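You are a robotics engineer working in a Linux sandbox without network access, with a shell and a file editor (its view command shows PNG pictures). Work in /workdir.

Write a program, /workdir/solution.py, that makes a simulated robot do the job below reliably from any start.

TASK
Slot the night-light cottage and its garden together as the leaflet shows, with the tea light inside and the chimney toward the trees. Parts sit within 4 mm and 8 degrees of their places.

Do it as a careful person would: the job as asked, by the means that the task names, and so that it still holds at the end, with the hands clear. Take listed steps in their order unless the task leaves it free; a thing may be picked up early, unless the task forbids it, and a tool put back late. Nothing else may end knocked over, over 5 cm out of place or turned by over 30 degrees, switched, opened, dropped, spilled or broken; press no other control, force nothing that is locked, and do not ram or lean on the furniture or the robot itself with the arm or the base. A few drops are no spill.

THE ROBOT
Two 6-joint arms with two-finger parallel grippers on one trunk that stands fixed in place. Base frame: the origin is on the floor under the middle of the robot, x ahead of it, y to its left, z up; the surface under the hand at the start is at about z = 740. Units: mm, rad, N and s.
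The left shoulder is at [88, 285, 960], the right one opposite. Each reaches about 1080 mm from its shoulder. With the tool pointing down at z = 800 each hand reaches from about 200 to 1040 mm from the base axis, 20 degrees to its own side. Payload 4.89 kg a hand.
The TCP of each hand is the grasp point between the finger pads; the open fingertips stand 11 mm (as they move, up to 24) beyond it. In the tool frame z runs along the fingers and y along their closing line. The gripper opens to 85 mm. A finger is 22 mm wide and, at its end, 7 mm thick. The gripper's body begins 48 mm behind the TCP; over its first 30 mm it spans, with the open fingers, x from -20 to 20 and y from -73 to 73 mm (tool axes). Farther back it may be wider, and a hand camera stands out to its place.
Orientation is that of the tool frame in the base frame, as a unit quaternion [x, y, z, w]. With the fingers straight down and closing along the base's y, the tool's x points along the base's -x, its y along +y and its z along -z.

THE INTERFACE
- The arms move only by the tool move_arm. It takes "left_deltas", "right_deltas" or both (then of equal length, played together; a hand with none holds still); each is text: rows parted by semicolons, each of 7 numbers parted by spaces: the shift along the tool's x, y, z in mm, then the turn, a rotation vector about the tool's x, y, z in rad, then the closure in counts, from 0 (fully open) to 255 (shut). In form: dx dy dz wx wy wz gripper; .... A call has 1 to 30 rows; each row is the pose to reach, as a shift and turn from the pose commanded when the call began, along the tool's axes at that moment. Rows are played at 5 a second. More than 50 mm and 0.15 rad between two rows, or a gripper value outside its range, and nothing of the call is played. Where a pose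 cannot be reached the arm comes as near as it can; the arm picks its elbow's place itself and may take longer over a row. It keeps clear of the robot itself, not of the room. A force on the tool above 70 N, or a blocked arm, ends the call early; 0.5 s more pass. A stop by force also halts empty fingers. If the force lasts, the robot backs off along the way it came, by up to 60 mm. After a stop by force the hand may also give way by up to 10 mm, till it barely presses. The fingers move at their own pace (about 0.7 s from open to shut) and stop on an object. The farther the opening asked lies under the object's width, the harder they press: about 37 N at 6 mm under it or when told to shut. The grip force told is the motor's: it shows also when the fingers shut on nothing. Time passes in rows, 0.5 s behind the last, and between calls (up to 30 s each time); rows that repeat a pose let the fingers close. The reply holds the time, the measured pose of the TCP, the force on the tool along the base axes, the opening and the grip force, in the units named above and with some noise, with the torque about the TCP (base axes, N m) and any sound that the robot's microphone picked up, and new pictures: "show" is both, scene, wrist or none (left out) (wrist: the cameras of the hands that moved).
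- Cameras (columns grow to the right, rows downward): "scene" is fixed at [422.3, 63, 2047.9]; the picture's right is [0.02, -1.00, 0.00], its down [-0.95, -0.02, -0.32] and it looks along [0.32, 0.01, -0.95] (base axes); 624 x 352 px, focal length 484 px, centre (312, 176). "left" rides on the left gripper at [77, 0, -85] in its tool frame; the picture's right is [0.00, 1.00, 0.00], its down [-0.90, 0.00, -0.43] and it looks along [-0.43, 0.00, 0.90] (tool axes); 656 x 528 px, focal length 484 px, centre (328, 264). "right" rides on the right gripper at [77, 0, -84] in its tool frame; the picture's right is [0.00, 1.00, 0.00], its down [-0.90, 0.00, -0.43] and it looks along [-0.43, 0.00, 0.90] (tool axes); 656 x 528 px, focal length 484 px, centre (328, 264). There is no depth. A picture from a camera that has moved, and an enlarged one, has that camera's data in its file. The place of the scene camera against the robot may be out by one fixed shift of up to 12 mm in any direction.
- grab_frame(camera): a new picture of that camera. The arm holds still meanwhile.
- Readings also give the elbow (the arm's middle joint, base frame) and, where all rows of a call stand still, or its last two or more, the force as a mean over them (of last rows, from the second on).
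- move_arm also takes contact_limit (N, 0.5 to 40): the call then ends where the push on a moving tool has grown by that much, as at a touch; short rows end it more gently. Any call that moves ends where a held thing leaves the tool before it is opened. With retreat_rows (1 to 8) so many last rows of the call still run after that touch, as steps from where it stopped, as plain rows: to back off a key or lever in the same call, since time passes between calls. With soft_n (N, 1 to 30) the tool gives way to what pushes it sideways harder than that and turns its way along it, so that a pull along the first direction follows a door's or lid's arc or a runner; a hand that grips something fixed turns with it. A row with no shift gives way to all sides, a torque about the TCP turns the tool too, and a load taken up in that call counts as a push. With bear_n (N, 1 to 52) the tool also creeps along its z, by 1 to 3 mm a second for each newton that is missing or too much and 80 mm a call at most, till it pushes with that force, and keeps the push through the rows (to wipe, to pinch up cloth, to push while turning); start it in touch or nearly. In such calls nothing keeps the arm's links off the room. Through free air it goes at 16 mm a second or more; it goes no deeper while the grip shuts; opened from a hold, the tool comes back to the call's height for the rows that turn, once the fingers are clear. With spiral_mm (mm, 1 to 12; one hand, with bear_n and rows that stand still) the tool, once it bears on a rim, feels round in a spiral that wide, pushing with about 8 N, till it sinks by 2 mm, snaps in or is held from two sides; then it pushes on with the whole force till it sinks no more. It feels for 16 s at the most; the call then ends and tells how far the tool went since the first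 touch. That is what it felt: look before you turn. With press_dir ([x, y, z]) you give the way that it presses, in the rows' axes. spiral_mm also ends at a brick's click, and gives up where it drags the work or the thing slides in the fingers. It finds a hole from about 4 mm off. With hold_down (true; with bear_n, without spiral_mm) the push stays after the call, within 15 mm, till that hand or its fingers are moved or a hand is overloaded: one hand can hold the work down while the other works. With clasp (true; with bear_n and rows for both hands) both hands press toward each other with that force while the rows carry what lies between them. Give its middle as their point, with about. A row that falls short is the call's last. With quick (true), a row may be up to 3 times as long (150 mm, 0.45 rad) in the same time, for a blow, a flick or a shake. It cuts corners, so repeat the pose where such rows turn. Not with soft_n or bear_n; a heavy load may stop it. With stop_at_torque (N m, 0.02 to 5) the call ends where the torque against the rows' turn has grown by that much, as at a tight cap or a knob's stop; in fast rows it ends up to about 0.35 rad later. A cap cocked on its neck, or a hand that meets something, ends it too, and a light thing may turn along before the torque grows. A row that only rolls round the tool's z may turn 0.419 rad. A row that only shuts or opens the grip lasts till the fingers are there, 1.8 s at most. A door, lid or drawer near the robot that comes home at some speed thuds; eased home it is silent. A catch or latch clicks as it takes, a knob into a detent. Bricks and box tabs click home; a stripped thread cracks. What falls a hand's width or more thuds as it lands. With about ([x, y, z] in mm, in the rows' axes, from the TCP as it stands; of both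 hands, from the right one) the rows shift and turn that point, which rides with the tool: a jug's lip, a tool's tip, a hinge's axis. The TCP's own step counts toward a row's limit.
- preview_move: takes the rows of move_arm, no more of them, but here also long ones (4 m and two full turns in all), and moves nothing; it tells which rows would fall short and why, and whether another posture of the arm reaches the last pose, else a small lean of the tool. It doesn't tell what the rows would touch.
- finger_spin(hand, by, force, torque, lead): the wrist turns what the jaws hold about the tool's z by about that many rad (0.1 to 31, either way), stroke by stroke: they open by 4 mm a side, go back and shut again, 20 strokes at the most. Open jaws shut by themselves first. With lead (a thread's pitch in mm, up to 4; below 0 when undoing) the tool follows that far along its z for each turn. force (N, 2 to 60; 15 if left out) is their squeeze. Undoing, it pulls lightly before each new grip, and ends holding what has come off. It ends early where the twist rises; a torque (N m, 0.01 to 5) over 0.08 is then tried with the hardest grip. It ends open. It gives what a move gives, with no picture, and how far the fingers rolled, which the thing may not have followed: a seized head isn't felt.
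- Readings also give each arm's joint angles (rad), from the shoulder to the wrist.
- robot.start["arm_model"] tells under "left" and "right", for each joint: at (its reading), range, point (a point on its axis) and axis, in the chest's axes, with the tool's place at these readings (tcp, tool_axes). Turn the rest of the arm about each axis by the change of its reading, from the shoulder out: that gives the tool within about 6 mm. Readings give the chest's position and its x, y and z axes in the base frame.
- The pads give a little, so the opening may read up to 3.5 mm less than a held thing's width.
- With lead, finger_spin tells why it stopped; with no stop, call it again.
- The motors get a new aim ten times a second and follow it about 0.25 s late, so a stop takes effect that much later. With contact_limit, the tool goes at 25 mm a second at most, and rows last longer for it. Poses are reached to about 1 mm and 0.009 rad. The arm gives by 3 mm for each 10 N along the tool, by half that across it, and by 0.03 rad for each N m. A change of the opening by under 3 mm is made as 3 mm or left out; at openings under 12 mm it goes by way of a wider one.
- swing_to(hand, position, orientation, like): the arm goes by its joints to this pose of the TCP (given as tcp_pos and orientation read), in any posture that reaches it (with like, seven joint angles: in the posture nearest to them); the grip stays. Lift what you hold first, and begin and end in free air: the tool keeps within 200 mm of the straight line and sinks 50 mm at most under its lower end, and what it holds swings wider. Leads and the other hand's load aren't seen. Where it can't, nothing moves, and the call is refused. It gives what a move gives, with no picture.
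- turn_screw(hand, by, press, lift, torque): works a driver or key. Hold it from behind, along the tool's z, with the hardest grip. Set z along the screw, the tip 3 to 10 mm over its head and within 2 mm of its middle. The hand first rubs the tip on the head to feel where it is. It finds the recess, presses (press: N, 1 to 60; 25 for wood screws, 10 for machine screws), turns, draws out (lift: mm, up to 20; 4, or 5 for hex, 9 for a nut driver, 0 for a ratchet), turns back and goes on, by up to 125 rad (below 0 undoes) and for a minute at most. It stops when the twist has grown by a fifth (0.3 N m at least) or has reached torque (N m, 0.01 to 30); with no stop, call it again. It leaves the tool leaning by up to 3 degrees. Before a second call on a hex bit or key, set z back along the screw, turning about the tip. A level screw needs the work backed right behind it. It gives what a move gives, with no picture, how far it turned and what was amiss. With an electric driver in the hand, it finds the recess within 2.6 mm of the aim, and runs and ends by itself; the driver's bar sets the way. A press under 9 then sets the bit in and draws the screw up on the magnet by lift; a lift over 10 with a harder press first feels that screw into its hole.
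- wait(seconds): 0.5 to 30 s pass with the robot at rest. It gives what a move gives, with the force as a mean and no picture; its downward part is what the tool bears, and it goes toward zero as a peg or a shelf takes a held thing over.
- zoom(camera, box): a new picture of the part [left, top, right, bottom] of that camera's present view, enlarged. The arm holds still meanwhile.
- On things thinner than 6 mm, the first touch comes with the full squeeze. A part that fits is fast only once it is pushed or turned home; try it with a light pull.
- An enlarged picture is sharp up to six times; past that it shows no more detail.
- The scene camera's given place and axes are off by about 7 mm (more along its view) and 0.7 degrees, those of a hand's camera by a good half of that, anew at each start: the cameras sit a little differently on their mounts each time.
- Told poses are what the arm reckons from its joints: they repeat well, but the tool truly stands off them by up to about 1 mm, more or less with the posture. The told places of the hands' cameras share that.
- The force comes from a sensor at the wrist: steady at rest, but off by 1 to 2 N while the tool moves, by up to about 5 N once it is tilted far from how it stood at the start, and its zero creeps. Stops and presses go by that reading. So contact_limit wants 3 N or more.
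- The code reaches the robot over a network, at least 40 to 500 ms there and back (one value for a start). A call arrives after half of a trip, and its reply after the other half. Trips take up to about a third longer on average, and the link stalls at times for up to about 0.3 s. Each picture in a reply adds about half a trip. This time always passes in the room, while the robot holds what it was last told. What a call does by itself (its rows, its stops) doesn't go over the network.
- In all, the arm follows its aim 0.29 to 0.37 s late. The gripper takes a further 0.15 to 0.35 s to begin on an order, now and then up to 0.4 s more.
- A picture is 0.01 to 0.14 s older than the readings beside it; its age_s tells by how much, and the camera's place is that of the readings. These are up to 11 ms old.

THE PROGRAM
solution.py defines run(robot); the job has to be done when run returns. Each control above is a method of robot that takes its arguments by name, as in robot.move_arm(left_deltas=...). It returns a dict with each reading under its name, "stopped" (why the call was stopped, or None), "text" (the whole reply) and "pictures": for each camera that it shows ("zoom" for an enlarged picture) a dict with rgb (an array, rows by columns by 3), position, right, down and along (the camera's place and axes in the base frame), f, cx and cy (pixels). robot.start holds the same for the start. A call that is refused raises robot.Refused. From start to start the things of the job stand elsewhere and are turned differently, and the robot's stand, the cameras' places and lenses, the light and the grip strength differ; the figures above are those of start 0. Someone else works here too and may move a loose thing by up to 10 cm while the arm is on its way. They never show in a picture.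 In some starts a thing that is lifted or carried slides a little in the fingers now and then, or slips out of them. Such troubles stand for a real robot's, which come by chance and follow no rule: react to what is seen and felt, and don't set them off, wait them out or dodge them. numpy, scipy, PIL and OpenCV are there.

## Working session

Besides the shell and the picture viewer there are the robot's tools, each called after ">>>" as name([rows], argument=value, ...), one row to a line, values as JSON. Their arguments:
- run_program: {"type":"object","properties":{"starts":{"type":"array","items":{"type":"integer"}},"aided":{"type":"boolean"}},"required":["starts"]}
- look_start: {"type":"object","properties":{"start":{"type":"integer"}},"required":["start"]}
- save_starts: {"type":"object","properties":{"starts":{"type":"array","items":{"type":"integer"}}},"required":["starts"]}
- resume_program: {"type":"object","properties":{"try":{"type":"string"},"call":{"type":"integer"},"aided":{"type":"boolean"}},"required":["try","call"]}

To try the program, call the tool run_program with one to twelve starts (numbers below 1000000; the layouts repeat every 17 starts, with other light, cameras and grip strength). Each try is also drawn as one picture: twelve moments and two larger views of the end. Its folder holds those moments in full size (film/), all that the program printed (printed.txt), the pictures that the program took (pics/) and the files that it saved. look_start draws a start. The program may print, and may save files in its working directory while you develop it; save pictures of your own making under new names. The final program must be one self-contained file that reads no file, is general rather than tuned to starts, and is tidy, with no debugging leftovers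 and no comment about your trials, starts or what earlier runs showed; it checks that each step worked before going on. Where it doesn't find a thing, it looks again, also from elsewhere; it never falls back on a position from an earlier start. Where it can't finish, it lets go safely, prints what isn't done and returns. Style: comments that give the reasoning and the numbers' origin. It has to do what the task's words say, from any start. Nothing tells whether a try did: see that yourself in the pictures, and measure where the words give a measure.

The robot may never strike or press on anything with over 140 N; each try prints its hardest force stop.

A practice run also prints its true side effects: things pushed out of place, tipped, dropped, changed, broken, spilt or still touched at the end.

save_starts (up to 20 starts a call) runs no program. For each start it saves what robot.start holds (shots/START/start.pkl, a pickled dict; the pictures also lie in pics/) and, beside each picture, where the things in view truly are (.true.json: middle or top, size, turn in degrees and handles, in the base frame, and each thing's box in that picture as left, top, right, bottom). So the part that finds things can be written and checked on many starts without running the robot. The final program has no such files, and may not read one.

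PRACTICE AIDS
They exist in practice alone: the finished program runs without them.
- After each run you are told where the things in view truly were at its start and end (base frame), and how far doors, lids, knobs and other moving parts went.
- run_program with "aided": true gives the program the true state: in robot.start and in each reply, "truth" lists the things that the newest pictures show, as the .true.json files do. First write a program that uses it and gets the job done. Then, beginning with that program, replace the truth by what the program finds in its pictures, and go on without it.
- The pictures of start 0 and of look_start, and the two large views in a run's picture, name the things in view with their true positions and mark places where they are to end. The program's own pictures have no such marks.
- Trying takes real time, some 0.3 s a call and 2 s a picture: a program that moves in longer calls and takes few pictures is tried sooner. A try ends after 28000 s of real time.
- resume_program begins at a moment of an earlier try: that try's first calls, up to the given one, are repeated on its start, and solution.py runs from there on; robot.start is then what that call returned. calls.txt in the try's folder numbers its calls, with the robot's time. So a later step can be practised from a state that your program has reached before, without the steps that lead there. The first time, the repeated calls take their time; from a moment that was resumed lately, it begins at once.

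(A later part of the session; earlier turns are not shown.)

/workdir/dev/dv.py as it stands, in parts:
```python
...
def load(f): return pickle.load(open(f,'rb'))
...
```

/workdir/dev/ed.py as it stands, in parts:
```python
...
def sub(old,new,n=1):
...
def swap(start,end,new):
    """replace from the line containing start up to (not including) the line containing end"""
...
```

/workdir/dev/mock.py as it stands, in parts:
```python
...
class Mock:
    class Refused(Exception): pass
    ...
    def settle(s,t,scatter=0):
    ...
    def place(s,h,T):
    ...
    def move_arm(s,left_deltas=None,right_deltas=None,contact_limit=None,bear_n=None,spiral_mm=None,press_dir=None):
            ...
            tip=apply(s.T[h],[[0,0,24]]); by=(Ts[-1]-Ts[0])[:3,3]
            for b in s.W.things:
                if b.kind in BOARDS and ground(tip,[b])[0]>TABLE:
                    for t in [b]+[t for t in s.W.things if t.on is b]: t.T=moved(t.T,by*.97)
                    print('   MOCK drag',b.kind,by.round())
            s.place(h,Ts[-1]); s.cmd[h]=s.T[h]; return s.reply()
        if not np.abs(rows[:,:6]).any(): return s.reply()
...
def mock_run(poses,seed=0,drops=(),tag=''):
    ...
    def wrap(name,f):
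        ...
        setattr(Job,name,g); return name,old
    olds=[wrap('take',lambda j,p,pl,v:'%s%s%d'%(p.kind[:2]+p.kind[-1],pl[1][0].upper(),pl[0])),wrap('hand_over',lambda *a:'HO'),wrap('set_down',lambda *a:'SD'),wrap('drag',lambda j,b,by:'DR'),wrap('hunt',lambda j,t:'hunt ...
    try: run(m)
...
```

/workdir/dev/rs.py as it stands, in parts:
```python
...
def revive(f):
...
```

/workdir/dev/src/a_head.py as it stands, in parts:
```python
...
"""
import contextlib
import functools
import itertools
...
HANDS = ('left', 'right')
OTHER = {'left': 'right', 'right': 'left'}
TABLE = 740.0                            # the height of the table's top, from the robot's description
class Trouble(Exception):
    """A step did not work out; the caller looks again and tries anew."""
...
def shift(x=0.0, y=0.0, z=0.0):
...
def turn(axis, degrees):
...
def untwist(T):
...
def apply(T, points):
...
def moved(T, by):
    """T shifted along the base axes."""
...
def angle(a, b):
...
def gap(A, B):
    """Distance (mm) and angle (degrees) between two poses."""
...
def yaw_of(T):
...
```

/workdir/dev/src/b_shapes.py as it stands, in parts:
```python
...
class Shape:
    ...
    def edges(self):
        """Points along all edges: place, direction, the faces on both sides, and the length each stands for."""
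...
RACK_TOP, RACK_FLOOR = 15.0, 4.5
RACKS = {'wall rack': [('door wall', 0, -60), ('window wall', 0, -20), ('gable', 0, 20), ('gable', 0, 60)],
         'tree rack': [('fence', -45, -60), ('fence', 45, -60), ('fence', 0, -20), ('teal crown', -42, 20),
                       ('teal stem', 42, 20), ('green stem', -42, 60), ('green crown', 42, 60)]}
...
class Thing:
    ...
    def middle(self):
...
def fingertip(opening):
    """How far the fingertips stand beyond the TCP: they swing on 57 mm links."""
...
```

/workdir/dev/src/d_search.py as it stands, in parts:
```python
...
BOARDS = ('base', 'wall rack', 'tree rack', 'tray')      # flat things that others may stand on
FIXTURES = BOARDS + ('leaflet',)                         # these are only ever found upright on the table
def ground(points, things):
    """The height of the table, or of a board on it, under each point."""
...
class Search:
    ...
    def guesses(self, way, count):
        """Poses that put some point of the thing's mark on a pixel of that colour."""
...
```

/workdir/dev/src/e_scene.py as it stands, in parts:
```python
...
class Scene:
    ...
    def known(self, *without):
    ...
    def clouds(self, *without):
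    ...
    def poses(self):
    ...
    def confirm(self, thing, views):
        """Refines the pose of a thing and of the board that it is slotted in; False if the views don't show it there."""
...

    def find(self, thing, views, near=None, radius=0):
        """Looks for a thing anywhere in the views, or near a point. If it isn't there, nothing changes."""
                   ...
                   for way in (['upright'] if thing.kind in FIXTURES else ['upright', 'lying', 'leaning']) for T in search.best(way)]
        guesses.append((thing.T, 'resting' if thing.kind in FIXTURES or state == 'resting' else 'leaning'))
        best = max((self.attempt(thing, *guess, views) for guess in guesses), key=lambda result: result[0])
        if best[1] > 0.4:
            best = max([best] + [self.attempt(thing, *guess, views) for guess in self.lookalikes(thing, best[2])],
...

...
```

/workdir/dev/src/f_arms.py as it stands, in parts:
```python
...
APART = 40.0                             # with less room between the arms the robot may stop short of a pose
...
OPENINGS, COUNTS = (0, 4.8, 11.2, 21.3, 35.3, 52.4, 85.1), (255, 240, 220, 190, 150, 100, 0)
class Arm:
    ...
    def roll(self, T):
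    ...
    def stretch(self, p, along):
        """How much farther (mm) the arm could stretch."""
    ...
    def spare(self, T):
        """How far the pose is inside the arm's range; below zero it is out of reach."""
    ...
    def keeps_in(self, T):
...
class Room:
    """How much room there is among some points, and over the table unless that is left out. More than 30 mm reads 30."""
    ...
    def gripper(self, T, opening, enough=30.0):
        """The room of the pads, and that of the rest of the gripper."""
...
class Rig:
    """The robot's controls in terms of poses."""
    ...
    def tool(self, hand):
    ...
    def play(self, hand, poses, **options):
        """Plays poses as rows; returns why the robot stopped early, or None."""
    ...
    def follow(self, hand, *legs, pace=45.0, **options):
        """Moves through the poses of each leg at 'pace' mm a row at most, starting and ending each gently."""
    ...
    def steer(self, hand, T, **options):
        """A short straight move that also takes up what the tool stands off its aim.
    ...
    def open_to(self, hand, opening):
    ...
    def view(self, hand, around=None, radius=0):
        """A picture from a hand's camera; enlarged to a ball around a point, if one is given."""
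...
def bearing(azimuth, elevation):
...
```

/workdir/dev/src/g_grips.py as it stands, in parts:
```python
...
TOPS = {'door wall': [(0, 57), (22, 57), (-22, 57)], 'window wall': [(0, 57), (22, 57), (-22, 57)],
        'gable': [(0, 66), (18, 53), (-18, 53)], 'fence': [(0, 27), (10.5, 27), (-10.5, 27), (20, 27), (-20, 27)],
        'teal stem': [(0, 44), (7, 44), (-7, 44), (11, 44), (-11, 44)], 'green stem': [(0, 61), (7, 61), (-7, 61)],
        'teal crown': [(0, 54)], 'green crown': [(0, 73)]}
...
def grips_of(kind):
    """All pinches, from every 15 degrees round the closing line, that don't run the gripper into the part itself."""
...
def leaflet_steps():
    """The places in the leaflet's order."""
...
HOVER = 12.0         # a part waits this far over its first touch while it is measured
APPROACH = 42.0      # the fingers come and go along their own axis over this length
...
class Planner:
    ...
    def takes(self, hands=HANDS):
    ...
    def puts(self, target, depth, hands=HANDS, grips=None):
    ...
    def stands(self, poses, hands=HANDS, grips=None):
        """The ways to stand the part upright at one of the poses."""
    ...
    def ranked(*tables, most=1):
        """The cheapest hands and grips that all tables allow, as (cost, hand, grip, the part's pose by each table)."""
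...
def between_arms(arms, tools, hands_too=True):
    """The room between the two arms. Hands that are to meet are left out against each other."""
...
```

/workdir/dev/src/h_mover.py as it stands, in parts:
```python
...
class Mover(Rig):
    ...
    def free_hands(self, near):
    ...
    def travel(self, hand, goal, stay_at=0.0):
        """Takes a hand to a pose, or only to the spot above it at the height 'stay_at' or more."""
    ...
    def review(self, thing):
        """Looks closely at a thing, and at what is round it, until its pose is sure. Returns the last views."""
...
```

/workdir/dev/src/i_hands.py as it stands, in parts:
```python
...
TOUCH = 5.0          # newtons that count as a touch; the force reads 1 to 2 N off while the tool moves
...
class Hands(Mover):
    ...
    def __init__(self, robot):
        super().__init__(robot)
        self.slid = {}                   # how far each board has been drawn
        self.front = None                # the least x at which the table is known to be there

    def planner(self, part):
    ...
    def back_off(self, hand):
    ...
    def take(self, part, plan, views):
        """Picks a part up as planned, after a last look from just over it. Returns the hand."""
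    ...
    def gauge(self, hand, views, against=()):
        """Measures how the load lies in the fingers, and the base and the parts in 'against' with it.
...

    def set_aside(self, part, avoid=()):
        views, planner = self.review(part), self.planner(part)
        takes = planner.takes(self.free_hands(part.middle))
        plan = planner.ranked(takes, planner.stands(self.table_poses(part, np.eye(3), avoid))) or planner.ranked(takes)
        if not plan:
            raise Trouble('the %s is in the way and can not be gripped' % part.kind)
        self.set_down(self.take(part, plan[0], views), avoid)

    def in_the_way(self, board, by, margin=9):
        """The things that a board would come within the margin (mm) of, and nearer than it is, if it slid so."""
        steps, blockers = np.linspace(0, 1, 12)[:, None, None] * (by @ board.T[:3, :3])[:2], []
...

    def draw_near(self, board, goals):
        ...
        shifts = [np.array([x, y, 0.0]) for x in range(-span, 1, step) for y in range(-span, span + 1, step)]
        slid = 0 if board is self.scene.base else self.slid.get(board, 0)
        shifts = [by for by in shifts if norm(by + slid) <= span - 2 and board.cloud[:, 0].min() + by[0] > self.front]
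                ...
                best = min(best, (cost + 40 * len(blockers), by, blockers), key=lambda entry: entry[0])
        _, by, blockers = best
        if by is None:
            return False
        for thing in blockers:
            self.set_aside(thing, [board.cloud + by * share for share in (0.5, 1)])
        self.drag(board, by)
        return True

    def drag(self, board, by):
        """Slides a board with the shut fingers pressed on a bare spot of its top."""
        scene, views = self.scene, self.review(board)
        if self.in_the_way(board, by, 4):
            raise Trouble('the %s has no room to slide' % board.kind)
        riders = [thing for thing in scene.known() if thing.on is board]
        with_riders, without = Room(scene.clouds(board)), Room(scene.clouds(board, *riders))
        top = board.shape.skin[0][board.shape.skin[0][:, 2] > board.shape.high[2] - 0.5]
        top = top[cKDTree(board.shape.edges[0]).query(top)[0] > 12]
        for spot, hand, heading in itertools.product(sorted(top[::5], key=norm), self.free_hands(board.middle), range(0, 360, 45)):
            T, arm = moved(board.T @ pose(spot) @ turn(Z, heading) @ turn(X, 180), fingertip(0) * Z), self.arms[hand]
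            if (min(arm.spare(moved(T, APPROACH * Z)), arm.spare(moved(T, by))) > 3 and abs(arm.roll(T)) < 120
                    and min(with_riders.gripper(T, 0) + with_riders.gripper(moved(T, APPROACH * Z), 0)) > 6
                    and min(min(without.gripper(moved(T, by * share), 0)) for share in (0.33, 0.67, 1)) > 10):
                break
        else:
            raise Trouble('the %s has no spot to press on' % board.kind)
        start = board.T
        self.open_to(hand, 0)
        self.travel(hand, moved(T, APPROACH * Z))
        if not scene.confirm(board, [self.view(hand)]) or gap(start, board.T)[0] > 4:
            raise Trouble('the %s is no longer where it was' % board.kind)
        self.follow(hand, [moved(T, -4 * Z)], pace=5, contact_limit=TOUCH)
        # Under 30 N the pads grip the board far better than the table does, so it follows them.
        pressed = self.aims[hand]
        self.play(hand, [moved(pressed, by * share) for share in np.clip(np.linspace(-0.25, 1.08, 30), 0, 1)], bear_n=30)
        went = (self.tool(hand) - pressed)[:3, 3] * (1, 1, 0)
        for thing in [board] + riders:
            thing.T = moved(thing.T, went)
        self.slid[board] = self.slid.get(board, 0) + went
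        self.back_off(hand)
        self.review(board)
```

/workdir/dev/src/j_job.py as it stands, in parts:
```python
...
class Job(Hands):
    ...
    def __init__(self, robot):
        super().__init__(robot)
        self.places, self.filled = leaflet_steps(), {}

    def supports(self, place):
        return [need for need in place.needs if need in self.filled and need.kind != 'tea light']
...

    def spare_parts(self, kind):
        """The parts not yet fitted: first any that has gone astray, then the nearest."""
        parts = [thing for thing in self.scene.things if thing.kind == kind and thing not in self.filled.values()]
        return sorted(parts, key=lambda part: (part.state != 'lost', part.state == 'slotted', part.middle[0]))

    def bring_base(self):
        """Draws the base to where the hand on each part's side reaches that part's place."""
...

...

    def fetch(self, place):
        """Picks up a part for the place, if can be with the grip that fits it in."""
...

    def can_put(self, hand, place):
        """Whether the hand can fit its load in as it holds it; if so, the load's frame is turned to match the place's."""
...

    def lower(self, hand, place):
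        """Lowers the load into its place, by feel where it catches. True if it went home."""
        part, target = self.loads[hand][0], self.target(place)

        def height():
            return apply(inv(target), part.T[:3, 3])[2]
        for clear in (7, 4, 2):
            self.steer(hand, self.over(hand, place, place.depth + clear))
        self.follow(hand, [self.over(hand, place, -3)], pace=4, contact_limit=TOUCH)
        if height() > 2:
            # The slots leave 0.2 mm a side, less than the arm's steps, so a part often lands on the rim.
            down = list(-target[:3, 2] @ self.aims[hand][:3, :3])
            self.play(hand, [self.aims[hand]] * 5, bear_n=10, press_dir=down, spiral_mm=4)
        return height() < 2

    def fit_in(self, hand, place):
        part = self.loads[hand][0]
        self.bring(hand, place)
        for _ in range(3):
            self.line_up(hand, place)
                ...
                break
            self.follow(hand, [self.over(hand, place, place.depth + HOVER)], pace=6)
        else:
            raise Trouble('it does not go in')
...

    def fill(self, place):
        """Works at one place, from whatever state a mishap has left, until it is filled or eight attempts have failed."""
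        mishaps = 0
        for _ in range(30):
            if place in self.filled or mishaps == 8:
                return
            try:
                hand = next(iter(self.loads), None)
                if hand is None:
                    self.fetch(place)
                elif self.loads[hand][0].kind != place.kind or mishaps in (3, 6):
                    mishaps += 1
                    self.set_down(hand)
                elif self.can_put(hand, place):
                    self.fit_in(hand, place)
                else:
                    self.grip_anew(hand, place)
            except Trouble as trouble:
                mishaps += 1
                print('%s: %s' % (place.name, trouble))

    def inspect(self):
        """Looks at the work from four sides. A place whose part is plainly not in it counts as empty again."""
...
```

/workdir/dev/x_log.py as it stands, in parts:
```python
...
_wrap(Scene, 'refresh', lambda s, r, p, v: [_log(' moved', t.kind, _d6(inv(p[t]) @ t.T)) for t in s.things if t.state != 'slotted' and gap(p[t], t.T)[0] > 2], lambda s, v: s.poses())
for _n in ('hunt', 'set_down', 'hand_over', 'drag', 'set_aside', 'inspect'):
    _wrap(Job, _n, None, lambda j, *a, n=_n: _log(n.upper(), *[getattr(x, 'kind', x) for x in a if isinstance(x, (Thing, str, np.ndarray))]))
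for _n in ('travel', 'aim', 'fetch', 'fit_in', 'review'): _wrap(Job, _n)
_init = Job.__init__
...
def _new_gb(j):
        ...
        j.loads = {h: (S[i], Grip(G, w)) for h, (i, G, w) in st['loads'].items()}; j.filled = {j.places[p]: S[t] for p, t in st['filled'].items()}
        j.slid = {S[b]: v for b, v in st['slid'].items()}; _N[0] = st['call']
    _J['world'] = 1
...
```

```bash
cd /workdir/dev; cat > t1.py <<'E'
from rs import *
j,_,_=revive('../runs/016_start54/step_0118.pkl')
for t in j.scene.things:
    if t.state!='slotted' or 'wall' in t.kind or t.kind=='gable': print(t.kind,t.state,t.middle.round(),round(yaw_of(t.T)))
pl=j.places[2]; part=j.spare_parts(pl.kind)[0]; P=j.planner(part)
tk=P.takes(); pt=P.puts(j.target(pl),pl.depth)
print('target',j.target(pl)[:3,3])
def sh(r): return [(round(e[0]),e[1],round(angle(e[2].G[:3,2],-Z)),e[2].G[0,3].round(),round(j.arms[e[1]].roll(e[3]@e[2].G))) for e in r]
print('takes',sh(P.ranked(tk,most=8))); print('puts',sh(P.ranked(pt,most=8))); print('both',sh(P.ranked(tk,pt,most=3)))
for h in HANDS:
    for g in grips_of(pl.kind)[:0]: pass
print(sh(P.ranked({k:v for k,v in pt.items() if k[0]=='left'},most=8)))
print(j.passing(P,P.ranked(tk,most=80),pl))
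E
python3 t1.py
```

```text
base resting [830.  12. 748.] -114
leaflet resting [1158.  -40.  871.] 8
wall rack resting [915. 233. 748.] -85
door wall slotted [847.  53. 779.] -114
window wall slotted [895. 231. 778.] -85
gable slotted [935. 235. 786.] -85
gable slotted [975. 238. 786.] -85
tree rack resting [ 902. -285.  748.] -90
roof resting [694. 156. 771.] 51
tray resting [ 738. -287.  748.] -90
toadstool resting [ 922. -432.  756.] 0
toadstool resting [714. -22. 757.] 136
chimney resting [1026. -240.  749.] 43
target [897.92  30.63 745.5 ]
takes [(4, 'left', 0, np.float64(0.0), 81), (4, 'left', 0, np.float64(0.0), 81), (11, 'left', 15, np.float64(4.0), 76), (11, 'left', 15, np.float64(-4.0), 76), (12, 'left', 15, np.float64(-4.0), 85), (12, 'left', 15, np.float64(4.0), 85), (13, 'left', 0, np.float64(22.0), 80), (13, 'left', 0, np.float64(-22.0), 80)]
puts [(21, 'right', 15, np.float64(-4.0), -48), (21, 'right', 15, np.float64(4.0), -48), (25, 'right', 15, np.float64(4.0), 132), (25, 'right', 15, np.float64(-4.0), 132), (26, 'right', 15, np.float64(26.0), -49), (26, 'right', 15, np.float64(-26.0), -49), (30, 'right', 15, np.float64(26.0), 131), (30, 'right', 15, np.float64(-26.0), 131)]
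both []
[]
(np.float64(73.62860909697466), (20.649971664335915, 'left', <dv.Grip object at 0x7f5877bf8520>, array([[ -0.09,  -1.  ,   0.  , 895.28],
       [  1.  ,  -0.09,   0.  , 230.89],
       [ -0.  ,   0.  ,   1.  , 744.5 ],
       [  0.  ,   0.  ,   0.  ,   1.  ]])), (41.258936127931406, 'right', <dv.Grip object at 0x7f5877bf8360>, array([[ -0.41,   0.91,   0.  , 897.92],
       [ -0.91,  -0.41,  -0.  ,  30.63],
       [ -0.  ,  -0.  ,   1.  , 745.5 ],
       [  0.  ,   0.  ,   0.  ,   1.  ]])), array([[ -0.87,   0.  ,   0.5 , -29.74],
       [  0.  ,   1.  ,  -0.  ,   0.  ],
       [ -0.5 ,   0.  ,  -0.87,  70.4 ],
       [  0.  ,   0.  ,   0.  ,   1.  ]]), array([[ -0.76,  -0.64,  -0.1 , 663.32],
       [  0.64,  -0.77,   0.08,  -2.79],
       [ -0.13,   0.  ,   0.99, 897.03],
       [  0.  ,   0.  ,   0.  ,   1.  ]]))
```

```bash
cd /workdir; for d in runs/016_*; do grep -B3 "slipped" $d/log.txt | grep -v "^--" | cut -c1-210 | sed "s/^/${d: -2} /"; done; grep -c . runs/016_start60/calls.txt; sed -n 150,165p runs/016_start60/calls.txt | cut -c1-200
```

```text
52  386 #146 ===== outer gable
52  399 #150 take gable slotted [944.9 308.3 786.2] tilt 0 left cost 9 tool tilt 0 w 5.0
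52  414 #156  closed 4.8 off [-0.1 -0.5 -0.4] [-0.3, -0.2, -0.1]
52  418 #158 TROUBLE in play the gable slipped out of the fingers 0.94/262 | stopped in row 6 (left hand): the held thing left the tool; the commanded pose is now the measured one [0.0, 84.8]
59 1224 #478 take fence slotted [ 877.7 -248.2  762.6] tilt 0 right cost 36 tool tilt 15 w 5.0
59 1240 #484  closed 4.7 off [0.  0.3 0.2] [-0.3, -0.7, -0.1]
59 1255 #489  gauge 0.91/451 slid [-0.2 -0.2  0.2 -0.2 -0.2  0.1]
59 1260 #490 TROUBLE in play the fence slipped out of the fingers 0.91/451 | stopped in row 8 (right hand): the held thing left the tool; the commanded pose is now the measured one [85.0, 0.0]
60  220 #67  moved toadstool [-12.6   0.6  25.9 -22.9  69.7 -47.1]
60  220 #67 take tea light resting [ 715.9 -379.   757. ] tilt 0 right cost 11 tool tilt 0 w 38
60  240 #73  closed 36.4 off [ 0.2 -0.1  0.3] [-0.1, 0.1, 1.2]
60  246 #75 TROUBLE in play the tea light slipped out of the fingers 0.95/207 | stopped in row 13 (right hand): the held thing left the tool; the commanded pose is now the measured one [0.0, 29.6]
60  466 #169 ===== outer gable
60  480 #173 take gable slotted [945.  274.3 785.8] tilt 0 left cost 7 tool tilt 0 w 5.0
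60  496 #179  closed 5.2 off [ 0.6 -0.5 -0.1] [1.3, 0.2, 0.3]
60  500 #181 TROUBLE in play the gable slipped out of the fingers 0.89/157 | stopped in row 6 (left hand): the held thing left the tool; the commanded pose is now the measured one [0.0, 85.2]
61  505 #219 take chimney resting [773.6  38.4 749.7] tilt 89 right cost 78 tool tilt 29 w 18
61  524 #225  closed 17.9 off [ 0.8  0.1 -0.1] [0.6, -0.1, -0.3]
61  526 #226 SET_DOWN right
61  534 #228 TROUBLE in play the chimney slipped out of the fingers 0.96/166 | stopped in row 14 (right hand): the held thing left the tool; the commanded pose is now the measured one [84.9, 10.3]
66  945 #419 ===== fence 1
66  959 #422 take fence slotted [ 830.2 -272.2  762.6] tilt 0 right cost 36 tool tilt 0 w 5.0
66  974 #428  closed 4.8 off [-0.2 -0.2 -0.1] [-0.2, 2.6, 0.1]
66  975 #429 TROUBLE in play the fence slipped out of the fingers 0.95/242 | stopped in row 4 (right hand): the held thing left the tool; the commanded pose is now the measured one [32.4, 0.0]
720
150 433.6 s grab_frame
151 435.3 s move_arm
152 437.9 s move_arm
153 440.3 s move_arm
154 442.0 s move_arm
155 446.1 s move_arm
156 450.7 s move_arm
157 451.2 s grab_frame
158 451.6 s grab_frame
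159 454.7 s move_arm
160 455.0 s grab_frame
161 455.5 s zoom
162 457.1 s move_arm
163 458.5 s move_arm
164 459.8 s move_arm
165 461.8 s move_arm
```

```bash
cd /workdir; sed -n '/#181 TROUBLE/,+22p' runs/016_start60/log.txt | cut -c1-200; grep -h -A3 "DRAG" runs/016_start{52,53,55,57,58,59,61,63,66,67}/log.txt | grep "DRAG\|moved base\|moved .* rack\|find base\|find .* rack" | cut -c1-160
```

```text
 500 #181 TROUBLE in play the gable slipped out of the fingers 0.89/157 | stopped in row 6 (left hand): the held thing left the tool; the commanded pose is now the measured one [0.0, 85.2]
 500 #181 HUNT gable
 527 #190  find gable True resting [  -1.9   36.4 -107.9] tilt 90
 540 #194 DRAG wall rack [-25.  20.   0.]
 583 #206  find wall rack False resting [0. 0. 0.] tilt 0
 583 #206  find gable True resting [10.9 -9.9 -0. ] tilt 90
 583 #206  moved gable [  14.5    0.    -1.2   -0.2   -0.  -180. ]
 583 #206  NOT confirmed wall rack 0.22/1698 0.21/288
 583 #206 HUNT wall rack
 602 #212  find wall rack True resting [ 9.8 -9.4  0. ] tilt 0
 620 #218 DRAG wall rack [-15.   5.   0.]
 660 #230  moved wall rack [ 1.4  4.8  0.  -0.   0.  -1.3]
 660 #230  moved gable [-4.8  0.   2.9  0.  -1.5  0. ]
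 673 #234 TROUBLE in fetch the gable can not be gripped where it is 0.28/987 | None [85.2, 85.2]
 690 #239 TROUBLE in fetch the gable can not be gripped where it is 0.31/1080 | None [85.2, 85.2]
 705 #243 TROUBLE in fetch the gable can not be gripped where it is 0.29/1036 | None [85.2, 85.2]
 719 #247 TROUBLE in fetch the gable can not be gripped where it is 0.26/1148 | None [85.2, 85.2]
 736 #251 TROUBLE in fetch the gable can not be gripped where it is 0.30/1075 | None [85.2, 85.2]
 751 #255 TROUBLE in fetch the gable can not be gripped where it is 0.28/1017 | None [85.2, 85.2]
 769 #260 TROUBLE in fetch the gable can not be gripped where it is 0.28/1077 | None [85.2, 85.2]
 769 #260 ===== inner gable
 787 #265 TROUBLE in fetch the gable can not be gripped where it is 0.28/1067 | None [85.2, 85.2]
 802 #269 TROUBLE in fetch the gable can not be gripped where it is 0.29/1076 | None [85.2, 85.2]
 159 #51 DRAG base [-60.   0.   0.]
 206 #64  moved base [ 4.2  0.4  0.  -0.   0.   1. ]
 455 #170 DRAG wall rack [-40.   0.   0.]
 488 #181  moved wall rack [ 0.3 -3.4 -0.  -0.   0.   0.1]
 507 #187 DRAG base [  0. -20.   0.]
 544 #198  moved base [ 0.7  3.   0.   0.  -0.  -0.3]
1281 #495 DRAG base [-10. -10.   0.]
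1320 #506  moved base [-0.4  6.6 -0.  -0.   0.   2.1]
  83 #34 DRAG base [-20.   0.   0.]
  84 #32 DRAG base [-10.  10.   0.]
 156 #44  moved base [ 2.  -3.3  0.   0.  -0.  -1.3]
 662 #268 DRAG tree rack [-35. -20.   0.]
 698 #280  moved tree rack [ 2.  -3.9  0.   0.  -0.  -0. ]
  87 #34 DRAG base [-60. -30.   0.]
 151 #45  moved base [ 1.7 -3.   0.   0.   0.  -0.8]
 172 #50 DRAG base [-110.    0.    0.]
 215 #63  moved base [-0.9 -2.9 -0.   0.  -0.   4.5]
 692 #269 DRAG tree rack [-25. -30.   0.]
 731 #281  moved tree rack [ 2.8 -2.3  0.   0.   0.   2.1]
 100 #33 DRAG base [-120.    0.    0.]
 181 #46  find base True resting [-10.7   0.3   0. ] tilt 0
 181 #46  moved base [ -3.7 -10.    0.    0.   -0.   15.9]
 757 #267 DRAG tree rack [-40. -15.   0.]
 801 #279  moved tree rack [ 1.6 -2.8  0.   0.  -0.  -0. ]
 147 #52 DRAG base [-70.   0.   0.]
 140 #50 DRAG base [-40. -30.   0.]
 183 #63  moved base [ 2.8  2.4  0.  -0.   0.  -1.3]
 683 #297 DRAG tree rack [-30. -15.   0.]
 716 #309  moved tree rack [ 1.   2.3  0.   0.   0.  -2.7]
```

```bash
cd /workdir/dev; cp -r src src_016; cat > e1.py <<'E'
from ed import *
sub("import contextlib\n","import collections\nimport contextlib\n")
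# homes
sub('''    def find(self, thing, views, near=None, radius=0):''','''    def homes(self, thing):
        """The empty slots and places that a part may have dropped straight into."""
        homes = [rack.T @ shift(x, y, RACK_FLOOR) for rack in self.known() for kind, x, y in RACKS.get(rack.kind, ()) if kind == thing.kind]
        homes += [self.base.T @ place.T for place in leaflet_steps() if place.kind == thing.kind]
        twins = [other.T for other in self.known(thing) if other.kind == thing.kind]
        return [T for T in homes if all(gap(T, twin)[0] > 15 for twin in twins)]

    def find(self, thing, views, near=None, radius=0):''')
sub('''        guesses.append((thing.T, 'resting' if thing.kind in FIXTURES or state == 'resting' else 'leaning'))
''','''        guesses.append((thing.T, 'resting' if thing.kind in FIXTURES or state == 'resting' else 'leaning'))
        guesses += [(T, 'leaning') for T in self.homes(thing)]
''')
swap("    def set_aside(self, part, avoid=()):","    def in_the_way(",'''    def set_aside(self, part, avoid=()):
        """Moves a part to a free spot of the table; False if it can't be gripped."""
        views, planner = self.review(part), self.planner(part)
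        takes = planner.takes(self.free_hands(part.middle))
        plan = planner.ranked(takes, planner.stands(self.table_poses(part, np.eye(3), avoid))) or planner.ranked(takes)
        if plan:
            self.set_down(self.take(part, plan[0], views), avoid)
        return bool(plan)

''')
swap("        _, by, blockers = best",None,'''        _, by, blockers = best
        if by is None or not all(self.set_aside(thing, [board.cloud + by / 2, board.cloud + by]) for thing in blockers):
            return False
        self.review(board)
        # Under 30 N the pads grip a board far better than the table does, so it follows them.
        return not self.in_the_way(board, by, 4) and self.drag(board, [by], 30)

    def nudge(self, part):
        """Slides a part that can't be gripped out to where it has more room and is in reach; False if there is no way."""
        cloud, others = part.cloud[::2], np.vstack(self.scene.clouds(part))
        others = others[others[:, 2] > cloud[:, 2].min() + 2.5]          # what it lies on is not in its way
        in_space, in_plan = cKDTree(others), cKDTree(others[:, :2])

        def rubbing(by):
            return np.sum(in_space.query(cloud + by, distance_upper_bound=3)[0] < 3)

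        def worth(by):
            reach = max(arm.stretch(part.middle + by + APPROACH * Z, -Z) for arm in self.arms.values())
            room = np.mean(np.minimum(in_plan.query((cloud + by)[:, :2])[0], 40))
            return room + 0.3 * min(reach, 15) - 0.08 * norm(by) + self.rng.uniform(0, 2)
        shifts = []
        for azimuth in range(0, 360, 15):
            for far in range(3, 91, 3):
                by = far * bearing(azimuth, 0)
                if rubbing(by) > 1.2 * rubbing(0) + 2 or by[0] < 0 and cloud[:, 0].min() + by[0] < self.front + 10:
                    break
                shifts += [by] * (far % 15 == 0)
        return self.drag(part, sorted(shifts, key=worth, reverse=True)[:15], 6)

    def presses(self, thing):
        """The hands and poses in which the shut fingertips can press on a thing: upright and near its middle first."""
        points, faces = thing.shape.skin
        bare = cKDTree(thing.shape.edges[0]).query(points)[0] > (12 if thing.kind in BOARDS else 0)
        spots = apply(thing.T, points[bare & (thing.shape.normals[faces] @ thing.T[2, :3] > 0.6)])
        spots = spots[np.unique(np.round(spots[:, :2] / 8), axis=0, return_index=True)[1]]
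        leans = [(0, Y)] + list(itertools.product((20, -20, 40, -40), (X, Y)))
        room, own = Room(self.scene.clouds(thing)), Room([thing.cloud])
        tips = [(x, y, fingertip(0)) for x in (-9, 9) for y in (-6.5, 6.5)]
        for spot, (lean, axis) in sorted(itertools.product(spots, leans), key=lambda e: norm(e[0] - thing.middle) + abs(e[1][0])):
            for hand, heading in itertools.product(self.free_hands(spot), range(0, 360, 45)):
                T, arm = turn(Z, heading) @ turn(X, 180) @ turn(axis, lean), self.arms[hand]
                corners = apply(T, tips)
                T = moved(T, spot - corners[corners[:, 2] < corners[:, 2].min() + 0.5].mean(0))
                stages = [T @ shift(z=-back) for back in (0, APPROACH / 2, APPROACH)]
                if (abs(arm.roll(T)) < 120 and all(self.has_room(hand, stage, room) for stage in stages)
                        and own.gripper(T, 0, 5)[1] > 3 and own.gripper(stages[1], 0, 5)[0] > 3):
                    yield hand, T

    def has_room(self, hand, T, room):
        """Whether the shut gripper can be at T."""
        arm, other = self.arms[hand], OTHER[hand]
        return (arm.spare(T) > 3 and np.all(np.greater(room.gripper(T, 0, 8), (2.5, 6))) and arm.keeps_in(T)
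                and between_arms(self.arms, {hand: T, other: self.arms[other].rest}) > APART)

    def drag(self, thing, shifts, force):
        """Slides a thing by the first of the shifts that there is room for, with the shut fingers pressed on its top."""
        scene, start = self.scene, thing.T
        riders = [other for other in scene.known() if other.on is thing]
        room, presses = Room(scene.clouds(thing, *riders)), list(itertools.islice(self.presses(thing), 60))
        for by, (hand, T) in itertools.product(shifts, presses):
            if all(self.has_room(hand, moved(T, by * share), room) for share in np.linspace(1, 0.1, 7)):
                break
        else:
            return False
        self.open_to(hand, 0)
        self.travel(hand, T @ shift(z=-APPROACH))
        if not scene.confirm(thing, [self.view(hand)]) or gap(start, thing.T)[0] > 4:
            raise Trouble('the %s is no longer where it was' % thing.kind)
        self.follow(hand, [moved(T, 6 * Z)], [moved(T, -4 * Z)], pace=5, contact_limit=TOUCH)
        pressed = self.aims[hand]
        self.play(hand, [moved(pressed, by * share) for share in np.clip(np.linspace(-0.25, 1.08, 30), 0, 1)],
                  bear_n=force, press_dir=list(-Z @ pressed[:3, :3]))
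        went = (self.tool(hand) - pressed)[:3, 3] * (1, 1, 0)
        for other in [thing] + riders:
            other.T = moved(other.T, went)
        self.slid[thing] += went
        self.back_off(hand)
        self.review(thing)
        return True
''')
sub("self.slid = {}                   # how far each board has been drawn","self.slid = collections.defaultdict(float)       # how far each thing has been drawn")
sub("self.front = None                # the least x","self.front = None                                # the least x")
sub("slid = 0 if board is self.scene.base else self.slid.get(board, 0)","slid = 0 if board is self.scene.base else self.slid[board]")
# job
sub("        self.places, self.filled = leaflet_steps(), {}\n","        self.places, self.filled = leaflet_steps(), {}\n        self.balks = collections.Counter()       # for each part, the failed attempts at it since it was last picked up\n")
swap("    def spare_parts(self, kind):","    def bring_base(",'''    def spare_parts(self, kind):
        """The parts not yet fitted: first any that has gone astray, then the nearest. One that balks lets the others go first."""
        parts = [thing for thing in self.scene.things if thing.kind == kind and thing not in self.filled.values()]
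        return sorted(parts, key=lambda part: (self.balks[part] // 2, part.state != 'lost', part.state == 'slotted', part.middle[0]))

''')
swap("    def fetch(self, place):","    def can_put(",'''    def free_up(self, part):
        """Gets a part that can't be gripped into the clear: slides it out, or takes away the part next to it."""
        tree = cKDTree(part.cloud)
        gaps = {other: tree.query(other.cloud)[0].min() for other in self.scene.known(part, *self.filled.values())
                if other.kind not in FIXTURES}
        remedies = [functools.partial(self.set_aside, other) for other in sorted(gaps, key=gaps.get) if gaps[other] < 40]
        remedies.insert(0 if self.balks[part] < 5 else len(remedies), functools.partial(self.nudge, part))
        return any(remedy() for remedy in remedies)

    def clear_base(self, *but):
        """Takes stray parts off the base. One that won't come off is left for later."""
        for thing in self.scene.known(*but, *self.filled.values()):
            if thing.on is self.scene.base and self.balks[thing] < 3:
                self.balks[thing] += 1
                if not self.set_aside(thing):
                    self.nudge(thing)

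    def fetch(self, place):
        """Picks up a part for the place, if can be with the grip that fits it in."""
        part = self.spare_parts(place.kind)[0]
        self.clear_base(part)
        self.balks[part] += 1
        for drags_left in (2, 1, 0):
            views, planner = self.review(part), self.planner(part)
            if self.seat(part, place):
                return
            takes = planner.takes()
            plan = planner.ranked(takes, planner.puts(self.target(place), place.depth))
            if plan and plan[0][0] < 130 or not (drags_left and self.balks[part] < 4 and (self.bring_rack(part) or self.bring_base())):
                break
        # Otherwise it needs a new grip on the way: a block is stood on the table for that, a plate handed over.
        if not plan and part.kind not in TOPS:
            plan = planner.ranked(takes, planner.stands(self.table_poses(part, np.eye(3))))
        if not plan:
            takes = planner.ranked(takes, most=80)
            passing = self.passing(planner, takes, place)
            plan = [passing[1]] if passing else takes
        if not plan:
            # A second look, or taking its twin first, often does it; only after that is anything pushed about.
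            if self.balks[part] > 2:
                self.free_up(part)
            raise Trouble('the %s could not be gripped where it was' % part.kind)
        self.take(part, plan[0], views)
        self.balks[part] = 0

''')
swap("    def lower(self, hand, place):","    def fit_in(",'''    def lower(self, hand, place):
        """Lowers the load into its place, by feel where it catches. True if it went home."""
        part = self.loads[hand][0]

        def offset():
            return apply(inv(self.target(place)), part.T[:3, 3])
        for clear in (7, 4, 2):
            self.steer(hand, self.over(hand, place, place.depth + clear))
        self.follow(hand, [self.over(hand, place, -3)], pace=4, contact_limit=TOUCH)
        if offset()[2] > 2:
            # The slots leave 0.2 mm a side, less than the arm's steps, so a part often lands on the rim.
            down = list(-self.target(place)[:3, 2] @ self.aims[hand][:3, :3])
            self.play(hand, [self.aims[hand]] * 5, bear_n=10, press_dir=down, spiral_mm=4)
            # Sliding back in the fingers feels just like sinking in, so the cameras have the last word.
            with contextlib.suppress(Trouble):
                self.gauge(hand, self.both_views(hand, part), [self.scene.base])
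        return offset()[2] < 2 and norm(offset()[:2]) < 3.5

''')
sub('''            self.follow(hand, [self.over(hand, place, place.depth + HOVER)], pace=6)
''','''            self.follow(hand, [moved(self.aims[hand], (self.over(hand, place, place.depth + HOVER) - self.aims[hand])[2, 3] * Z)], pace=6)
''')
swap("    def fill(self, place):","    def inspect(",'''    def fill(self, place):
        """Works at one place, from whatever state a mishap has left, until it is filled or twelve attempts have failed."""
        mishaps = with_this_grip = 0
        for _ in range(40):
            if place in self.filled or mishaps == 12:
                return
            try:
                hand = next(iter(self.loads), None)
                if hand is None:
                    with_this_grip = 0
                    self.fetch(place)
                elif self.loads[hand][0].kind != place.kind or with_this_grip % 4 == 3:
                    self.set_down(hand)
                elif self.can_put(hand, place):
                    self.fit_in(hand, place)
                else:
                    self.grip_anew(hand, place)
            except Trouble as trouble:
                mishaps, with_this_grip = mishaps + 1, with_this_grip + 1
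                print('%s: %s' % (place.name, trouble))

''')
E
python3 e1.py; sed -i "s/j.slid = {S\[b\]: v for b, v in st\['slid'\].items()};/j.slid.update({S[b]: v for b, v in st['slid'].items()});/; s/'set_aside', 'inspect')/'set_aside', 'inspect', 'nudge', 'free_up')/" x_log.py
cat > t1.py <<'E'
from rs import *
import sys
j,_,_=revive(sys.argv[1])
rack=j.scene.things[2]
for t in j.scene.things:
    if t.on is rack: T=inv(rack.T)@t.T; print(t.kind,t.state,apply(inv(rack.T),t.middle).round(),T[:3,2].round(2))
part=[t for t in j.scene.things if t.kind==sys.argv[2] and t.state!='slotted'][0]
def drag(thing,shifts,force):
    print([tuple((s@rack.T[:3,:3]).round()[:2]) for s in shifts[:6]],len(shifts)); t0=time.time()
    p=list(itertools.islice(j.presses(thing),60)); print(len(p),time.time()-t0,[(h,round(angle(T[:3,2],-Z)),round(norm((T[:3,3]-thing.middle)[:2]))) for h,T in p[:5]])
j.drag=drag; t0=time.time(); j.nudge(part); print(time.time()-t0)
E
python3 t1.py ../runs/016_start60/trouble_0234.pkl gable
```

```text
gable resting [-36.  25.  18.] [-0.66  0.75 -0.  ]
gable slotted [ 0. 60. 46.] [0. 0. 1.]
[(np.float64(-5.0), np.float64(-30.0)), (np.float64(-19.0), np.float64(-23.0)), (np.float64(-19.0), np.float64(-41.0)), (np.float64(4.0), np.float64(-45.0)), (np.float64(3.0), np.float64(-30.0)), (np.float64(16.0), np.float64(-42.0))] 15
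60 0.27371978759765625 [('left', 0, 3), ('left', 0, 3), ('left', 0, 4), ('left', 0, 4), ('left', 0, 7)]
1.3357534408569336
```

```bash
cd /workdir/dev; python3 - <<'E'
from ed import *
sub("list(itertools.islice(self.presses(thing), 60))","list(itertools.islice(self.presses(thing), 120))")
E
cat > x_drop.py <<'E'


# ---- dev: forced drops
_D = dict(n=0, left=None, rng=None, seen=collections.Counter(), P=0.4, MAX=5)
_take = Job.take
def _new_take(j, part, plan, views):
    if _D['rng'] is None: _D['rng'] = np.random.default_rng(int(j.robot.start['pictures']['scene']['rgb'].sum()) if 'scene' in j.robot.start['pictures'] else 1)
    r = _D['rng']; _D['left'] = None
    if _D['n'] < _D['MAX'] and not _D['seen'][part] and r.random() < _D['P']:
        _D['left'] = int(r.integers(3, 18) if r.random() < .55 else r.integers(18, 50))
    _D['seen'][part] += 1
    return _take(j, part, plan, views)
Job.take = _new_take
_play = Rig.play
def _new_play(j, hand, poses, **o):
    if _N[0] > 1100: raise j.robot.Refused('dev budget')
    if _D['left'] is not None and list(j.loads) == [hand] and not o:
        if _D['left'] < len(poses):
            k = _D['left']; _D['left'] = None; _D['n'] += 1
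            part, grip = j.loads[hand]; c = j.counts[hand]; wide = int(np.interp(min(grip.width + 8, 85), OPENINGS, COUNTS))
            if k > 26: _play(j, hand, poses[:k - 20]); poses = poses[k - 20:]; k = 20
            ps = (poses + poses[-1:] * 4)[:k + 3]
            rows = [' '.join('%.4f' % v for v in untwist(inv(j.aims[hand]) @ T)) + ' %d' % (c if i < k else wide) for i, T in enumerate(ps)]
            j.now = j.robot.move_arm(**{hand + '_deltas': ';'.join(rows)}); j.aims[hand] = j.tool(hand) if j.now['stopped'] else ps[-1]
            _log('FORCED DROP', part.kind, 'at', apply(j.tool(hand) @ inv(grip.G), part.shape.middle))
            _play(j, hand, [j.aims[hand]] * 4)
            return 'dropped'
        _D['left'] -= len(poses)
    return _play(j, hand, poses, **o)
Rig.play = _new_play
E
cat build.sh; python3 - <<'E'
import pickle,glob
for d in sorted(glob.glob('/workdir/runs/016_*')):
    st,_,_=pickle.load(open(glob.glob(d+'/world_*.pkl')[0],'rb')); n=int(d[-2:])
    pickle.dump([(k,T) for k,T,s,on in st['things']],open('/workdir/dev/found_%d.pkl'%n,'wb'))
E
(OMP_NUM_THREADS=1 python3 mock.py 54 2>&1 | tail -8 | cut -c1-400) & (OMP_NUM_THREADS=1 python3 mock.py 60,2,5 2>&1 | tail -12 | cut -c1-400); wait
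```

```text
#!/bin/bash
# build.sh [extra files...] : joins dev/src into solution.py
cd /workdir; cat dev/src/*.py "$@" > solution.py; python3 -m py_compile solution.py && wc -l solution.py
           ~~~~~~~~~~~~~~^^^^^^^^^^^^^^^^^^^^^^^^
  File "/workdir/dev/src/i_hands.py", line 163, in draw_near
    return not self.in_the_way(board, by, 4) and self.drag(board, [by], 30)
                                                 ~~~~~~~~~^^^^^^^^^^^^^^^^^
  File "/workdir/dev/mock.py", line 108, in g
    def g(self,*a,**k): log.append(f(self,*a)); return old(self,*a,**k)
                                   ~^^^^^^^^^
TypeError: mock_run.<locals>.<lambda>() takes 3 positional arguments but 4 were given
    self.bring_base()            # while it is bare, there is room to press on it
    ~~~~~~~~~~~~~~~^^
  File "/workdir/dev/src/j_job.py", line 45, in bring_base
    return self.draw_near(self.scene.base, goals)
           ~~~~~~~~~~~~~~^^^^^^^^^^^^^^^^^^^^^^^^
  File "/workdir/dev/src/i_hands.py", line 163, in draw_near
    return not self.in_the_way(board, by, 4) and self.drag(board, [by], 30)
                                                 ~~~~~~~~~^^^^^^^^^^^^^^^^^
  File "/workdir/dev/mock.py", line 108, in g
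    def g(self,*a,**k): log.append(f(self,*a)); return old(self,*a,**k)
                                   ~^^^^^^^^^
TypeError: mock_run.<locals>.<lambda>() takes 3 positional arguments but 4 were given
```

```bash
cd /workdir/dev; python3 - <<'E'
s=open('mock.py').read()
s=s.replace("wrap('drag',lambda j,b,by:'DR')","wrap('drag',lambda j,b,*a:'DR:'+b.kind)")
s=s.replace("            for b in s.W.things:\n                if b.kind in BOARDS and ground(tip,[b])[0]>TABLE:","            for b in s.W.things:\n                if b.kind in BOARDS and ground(tip,[b])[0]>TABLE if bear_n>20 else b.kind not in FIXTURES and b.state!='slotted' and norm(b.cloud[:,:2]-tip[0,:2],axis=1).min()<5:")
s=s.replace("                    print('   MOCK drag',b.kind,by.round())","                    print('   MOCK drag',b.kind,by.round())\n                    if bear_n<20: s.settle(b)")
open('mock.py','w').write(s)
s=open('x_log.py').read()
s=s.replace("for _n in ('travel',","_wrap(Job, 'drag', lambda j, r, p, t, sh, f: _log(' dragged', t.kind, r, 'wanted', sh[0] if sh else None, 'went', t.middle - p, t.state), lambda j, t, *a: t.middle)\nfor _n in ('travel',")
open('x_log.py','w').write(s)
E
(OMP_NUM_THREADS=1 python3 mock.py 54 2>&1 | tail -8 | cut -c1-400) & (OMP_NUM_THREADS=1 python3 mock.py 60,2,5 2>&1 | tail -12 | cut -c1-400); wait
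```

```text
   MOCK drag base [-70.  50.  -0.]
inner gable: the fingers did not get hold of the gable
inner gable: the left hand was held up on its way
   MOCK drag base [-10. -50.   0.]
fence 2: it does not go in
Done: all parts were seen in their places.
54 tolR0 SD DR:base tetR44 dolL8 wilL16 gaeL5 gaeL32 gaeL38 rofL8 DR:base chyR31 HO temR56 grmR39 tenR16 grnR21 tolL35 tolR31 feeR41 feeR33 feeR37 | in 16  calls 410 pics 186 sim 1131s cpu 172s
   MOCK drag base [-70. -20.   0.]
   MOCK fell tea light [750. 213. 827.] tilt 90 None
tea light: the tea light slipped out of the fingers
   MOCK fell door wall [751. 190. 845.] tilt 90 None
door wall: the door wall slipped out of the fingers
   MOCK drag wall rack [-30.  25.   0.]
   MOCK drag tree rack [-20. -30.   0.]
Done: all parts were seen in their places.
60,2,5 tetL5 SD DR:base tetL6 hunt:tea light tetL62 SD tetL6 dolL8 hunt:door wall dolL69 HO wilL13 gaeL6 DR:wall rack gaeL7 rofL7 chyR14 temR56 DR:tree rack grmR10 tenR16 grnR18 tolL32 tolR92 feeR44 feeR35 feeR38 | in 16  calls 465 pics 208 sim 1282s cpu 177s
```

```bash
cd /workdir/dev; sed -n '/inner gable/,/roof/p' mk/54/log.txt | cut -c1-220; ./build.sh dev/x_log.py dev/x_drop.py
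```

```text
 350 #173 ===== inner gable
 360 #177 take gable slotted [973.6 238.5 786.4] tilt 2 left cost 32 tool tilt 15 w 5.0
 372 #183 TROUBLE in close_on the fingers did not get hold of the gable 0.96/283 | None [np.float64(15.9), np.float64(85.1)]
 377 #184 TROUBLE in travel the left hand was held up on its way 0.96/283 | None [np.float64(15.9), np.float64(85.1)]
 381 #187 take gable slotted [973.8 238.6 786.3] tilt 0 left cost 38 tool tilt 15 w 5.0
 392 #193  closed 5.1 off [-0.7  1.6  0.1] [0, 0, 0]
 403 #198  gauge 0.97/679 slid [ 0.6 -0.3 -0.3  0.5  0.  -0. ]
 405 #201  gauge 0.90/693 0.94/1932 0.92/914 0.95/884 slid [ 0.3  0.1 -0.2 -0.4  0.2 -0.4]
 413 #205   touch [-0.2  0.5 -0.3  0.1  0.1  0.1] [0, 0, 0]  depth 56
 416 #209  seat inner gable True [ 0.1 -0.  -0.  -0.1 -0.1 -0.3] 0.91/2415
 416 #209 ===== roof
1123 #594  seat inner gable True [ 0.2 -0.1 -0.4 -0.2 -0.2 -0.2] 0.92/355 
1123 #594  seat roof True [ 0.2 -0.1 -0.3  0.  -0.1  0. ] 0.92/2909
2280 solution.py
```

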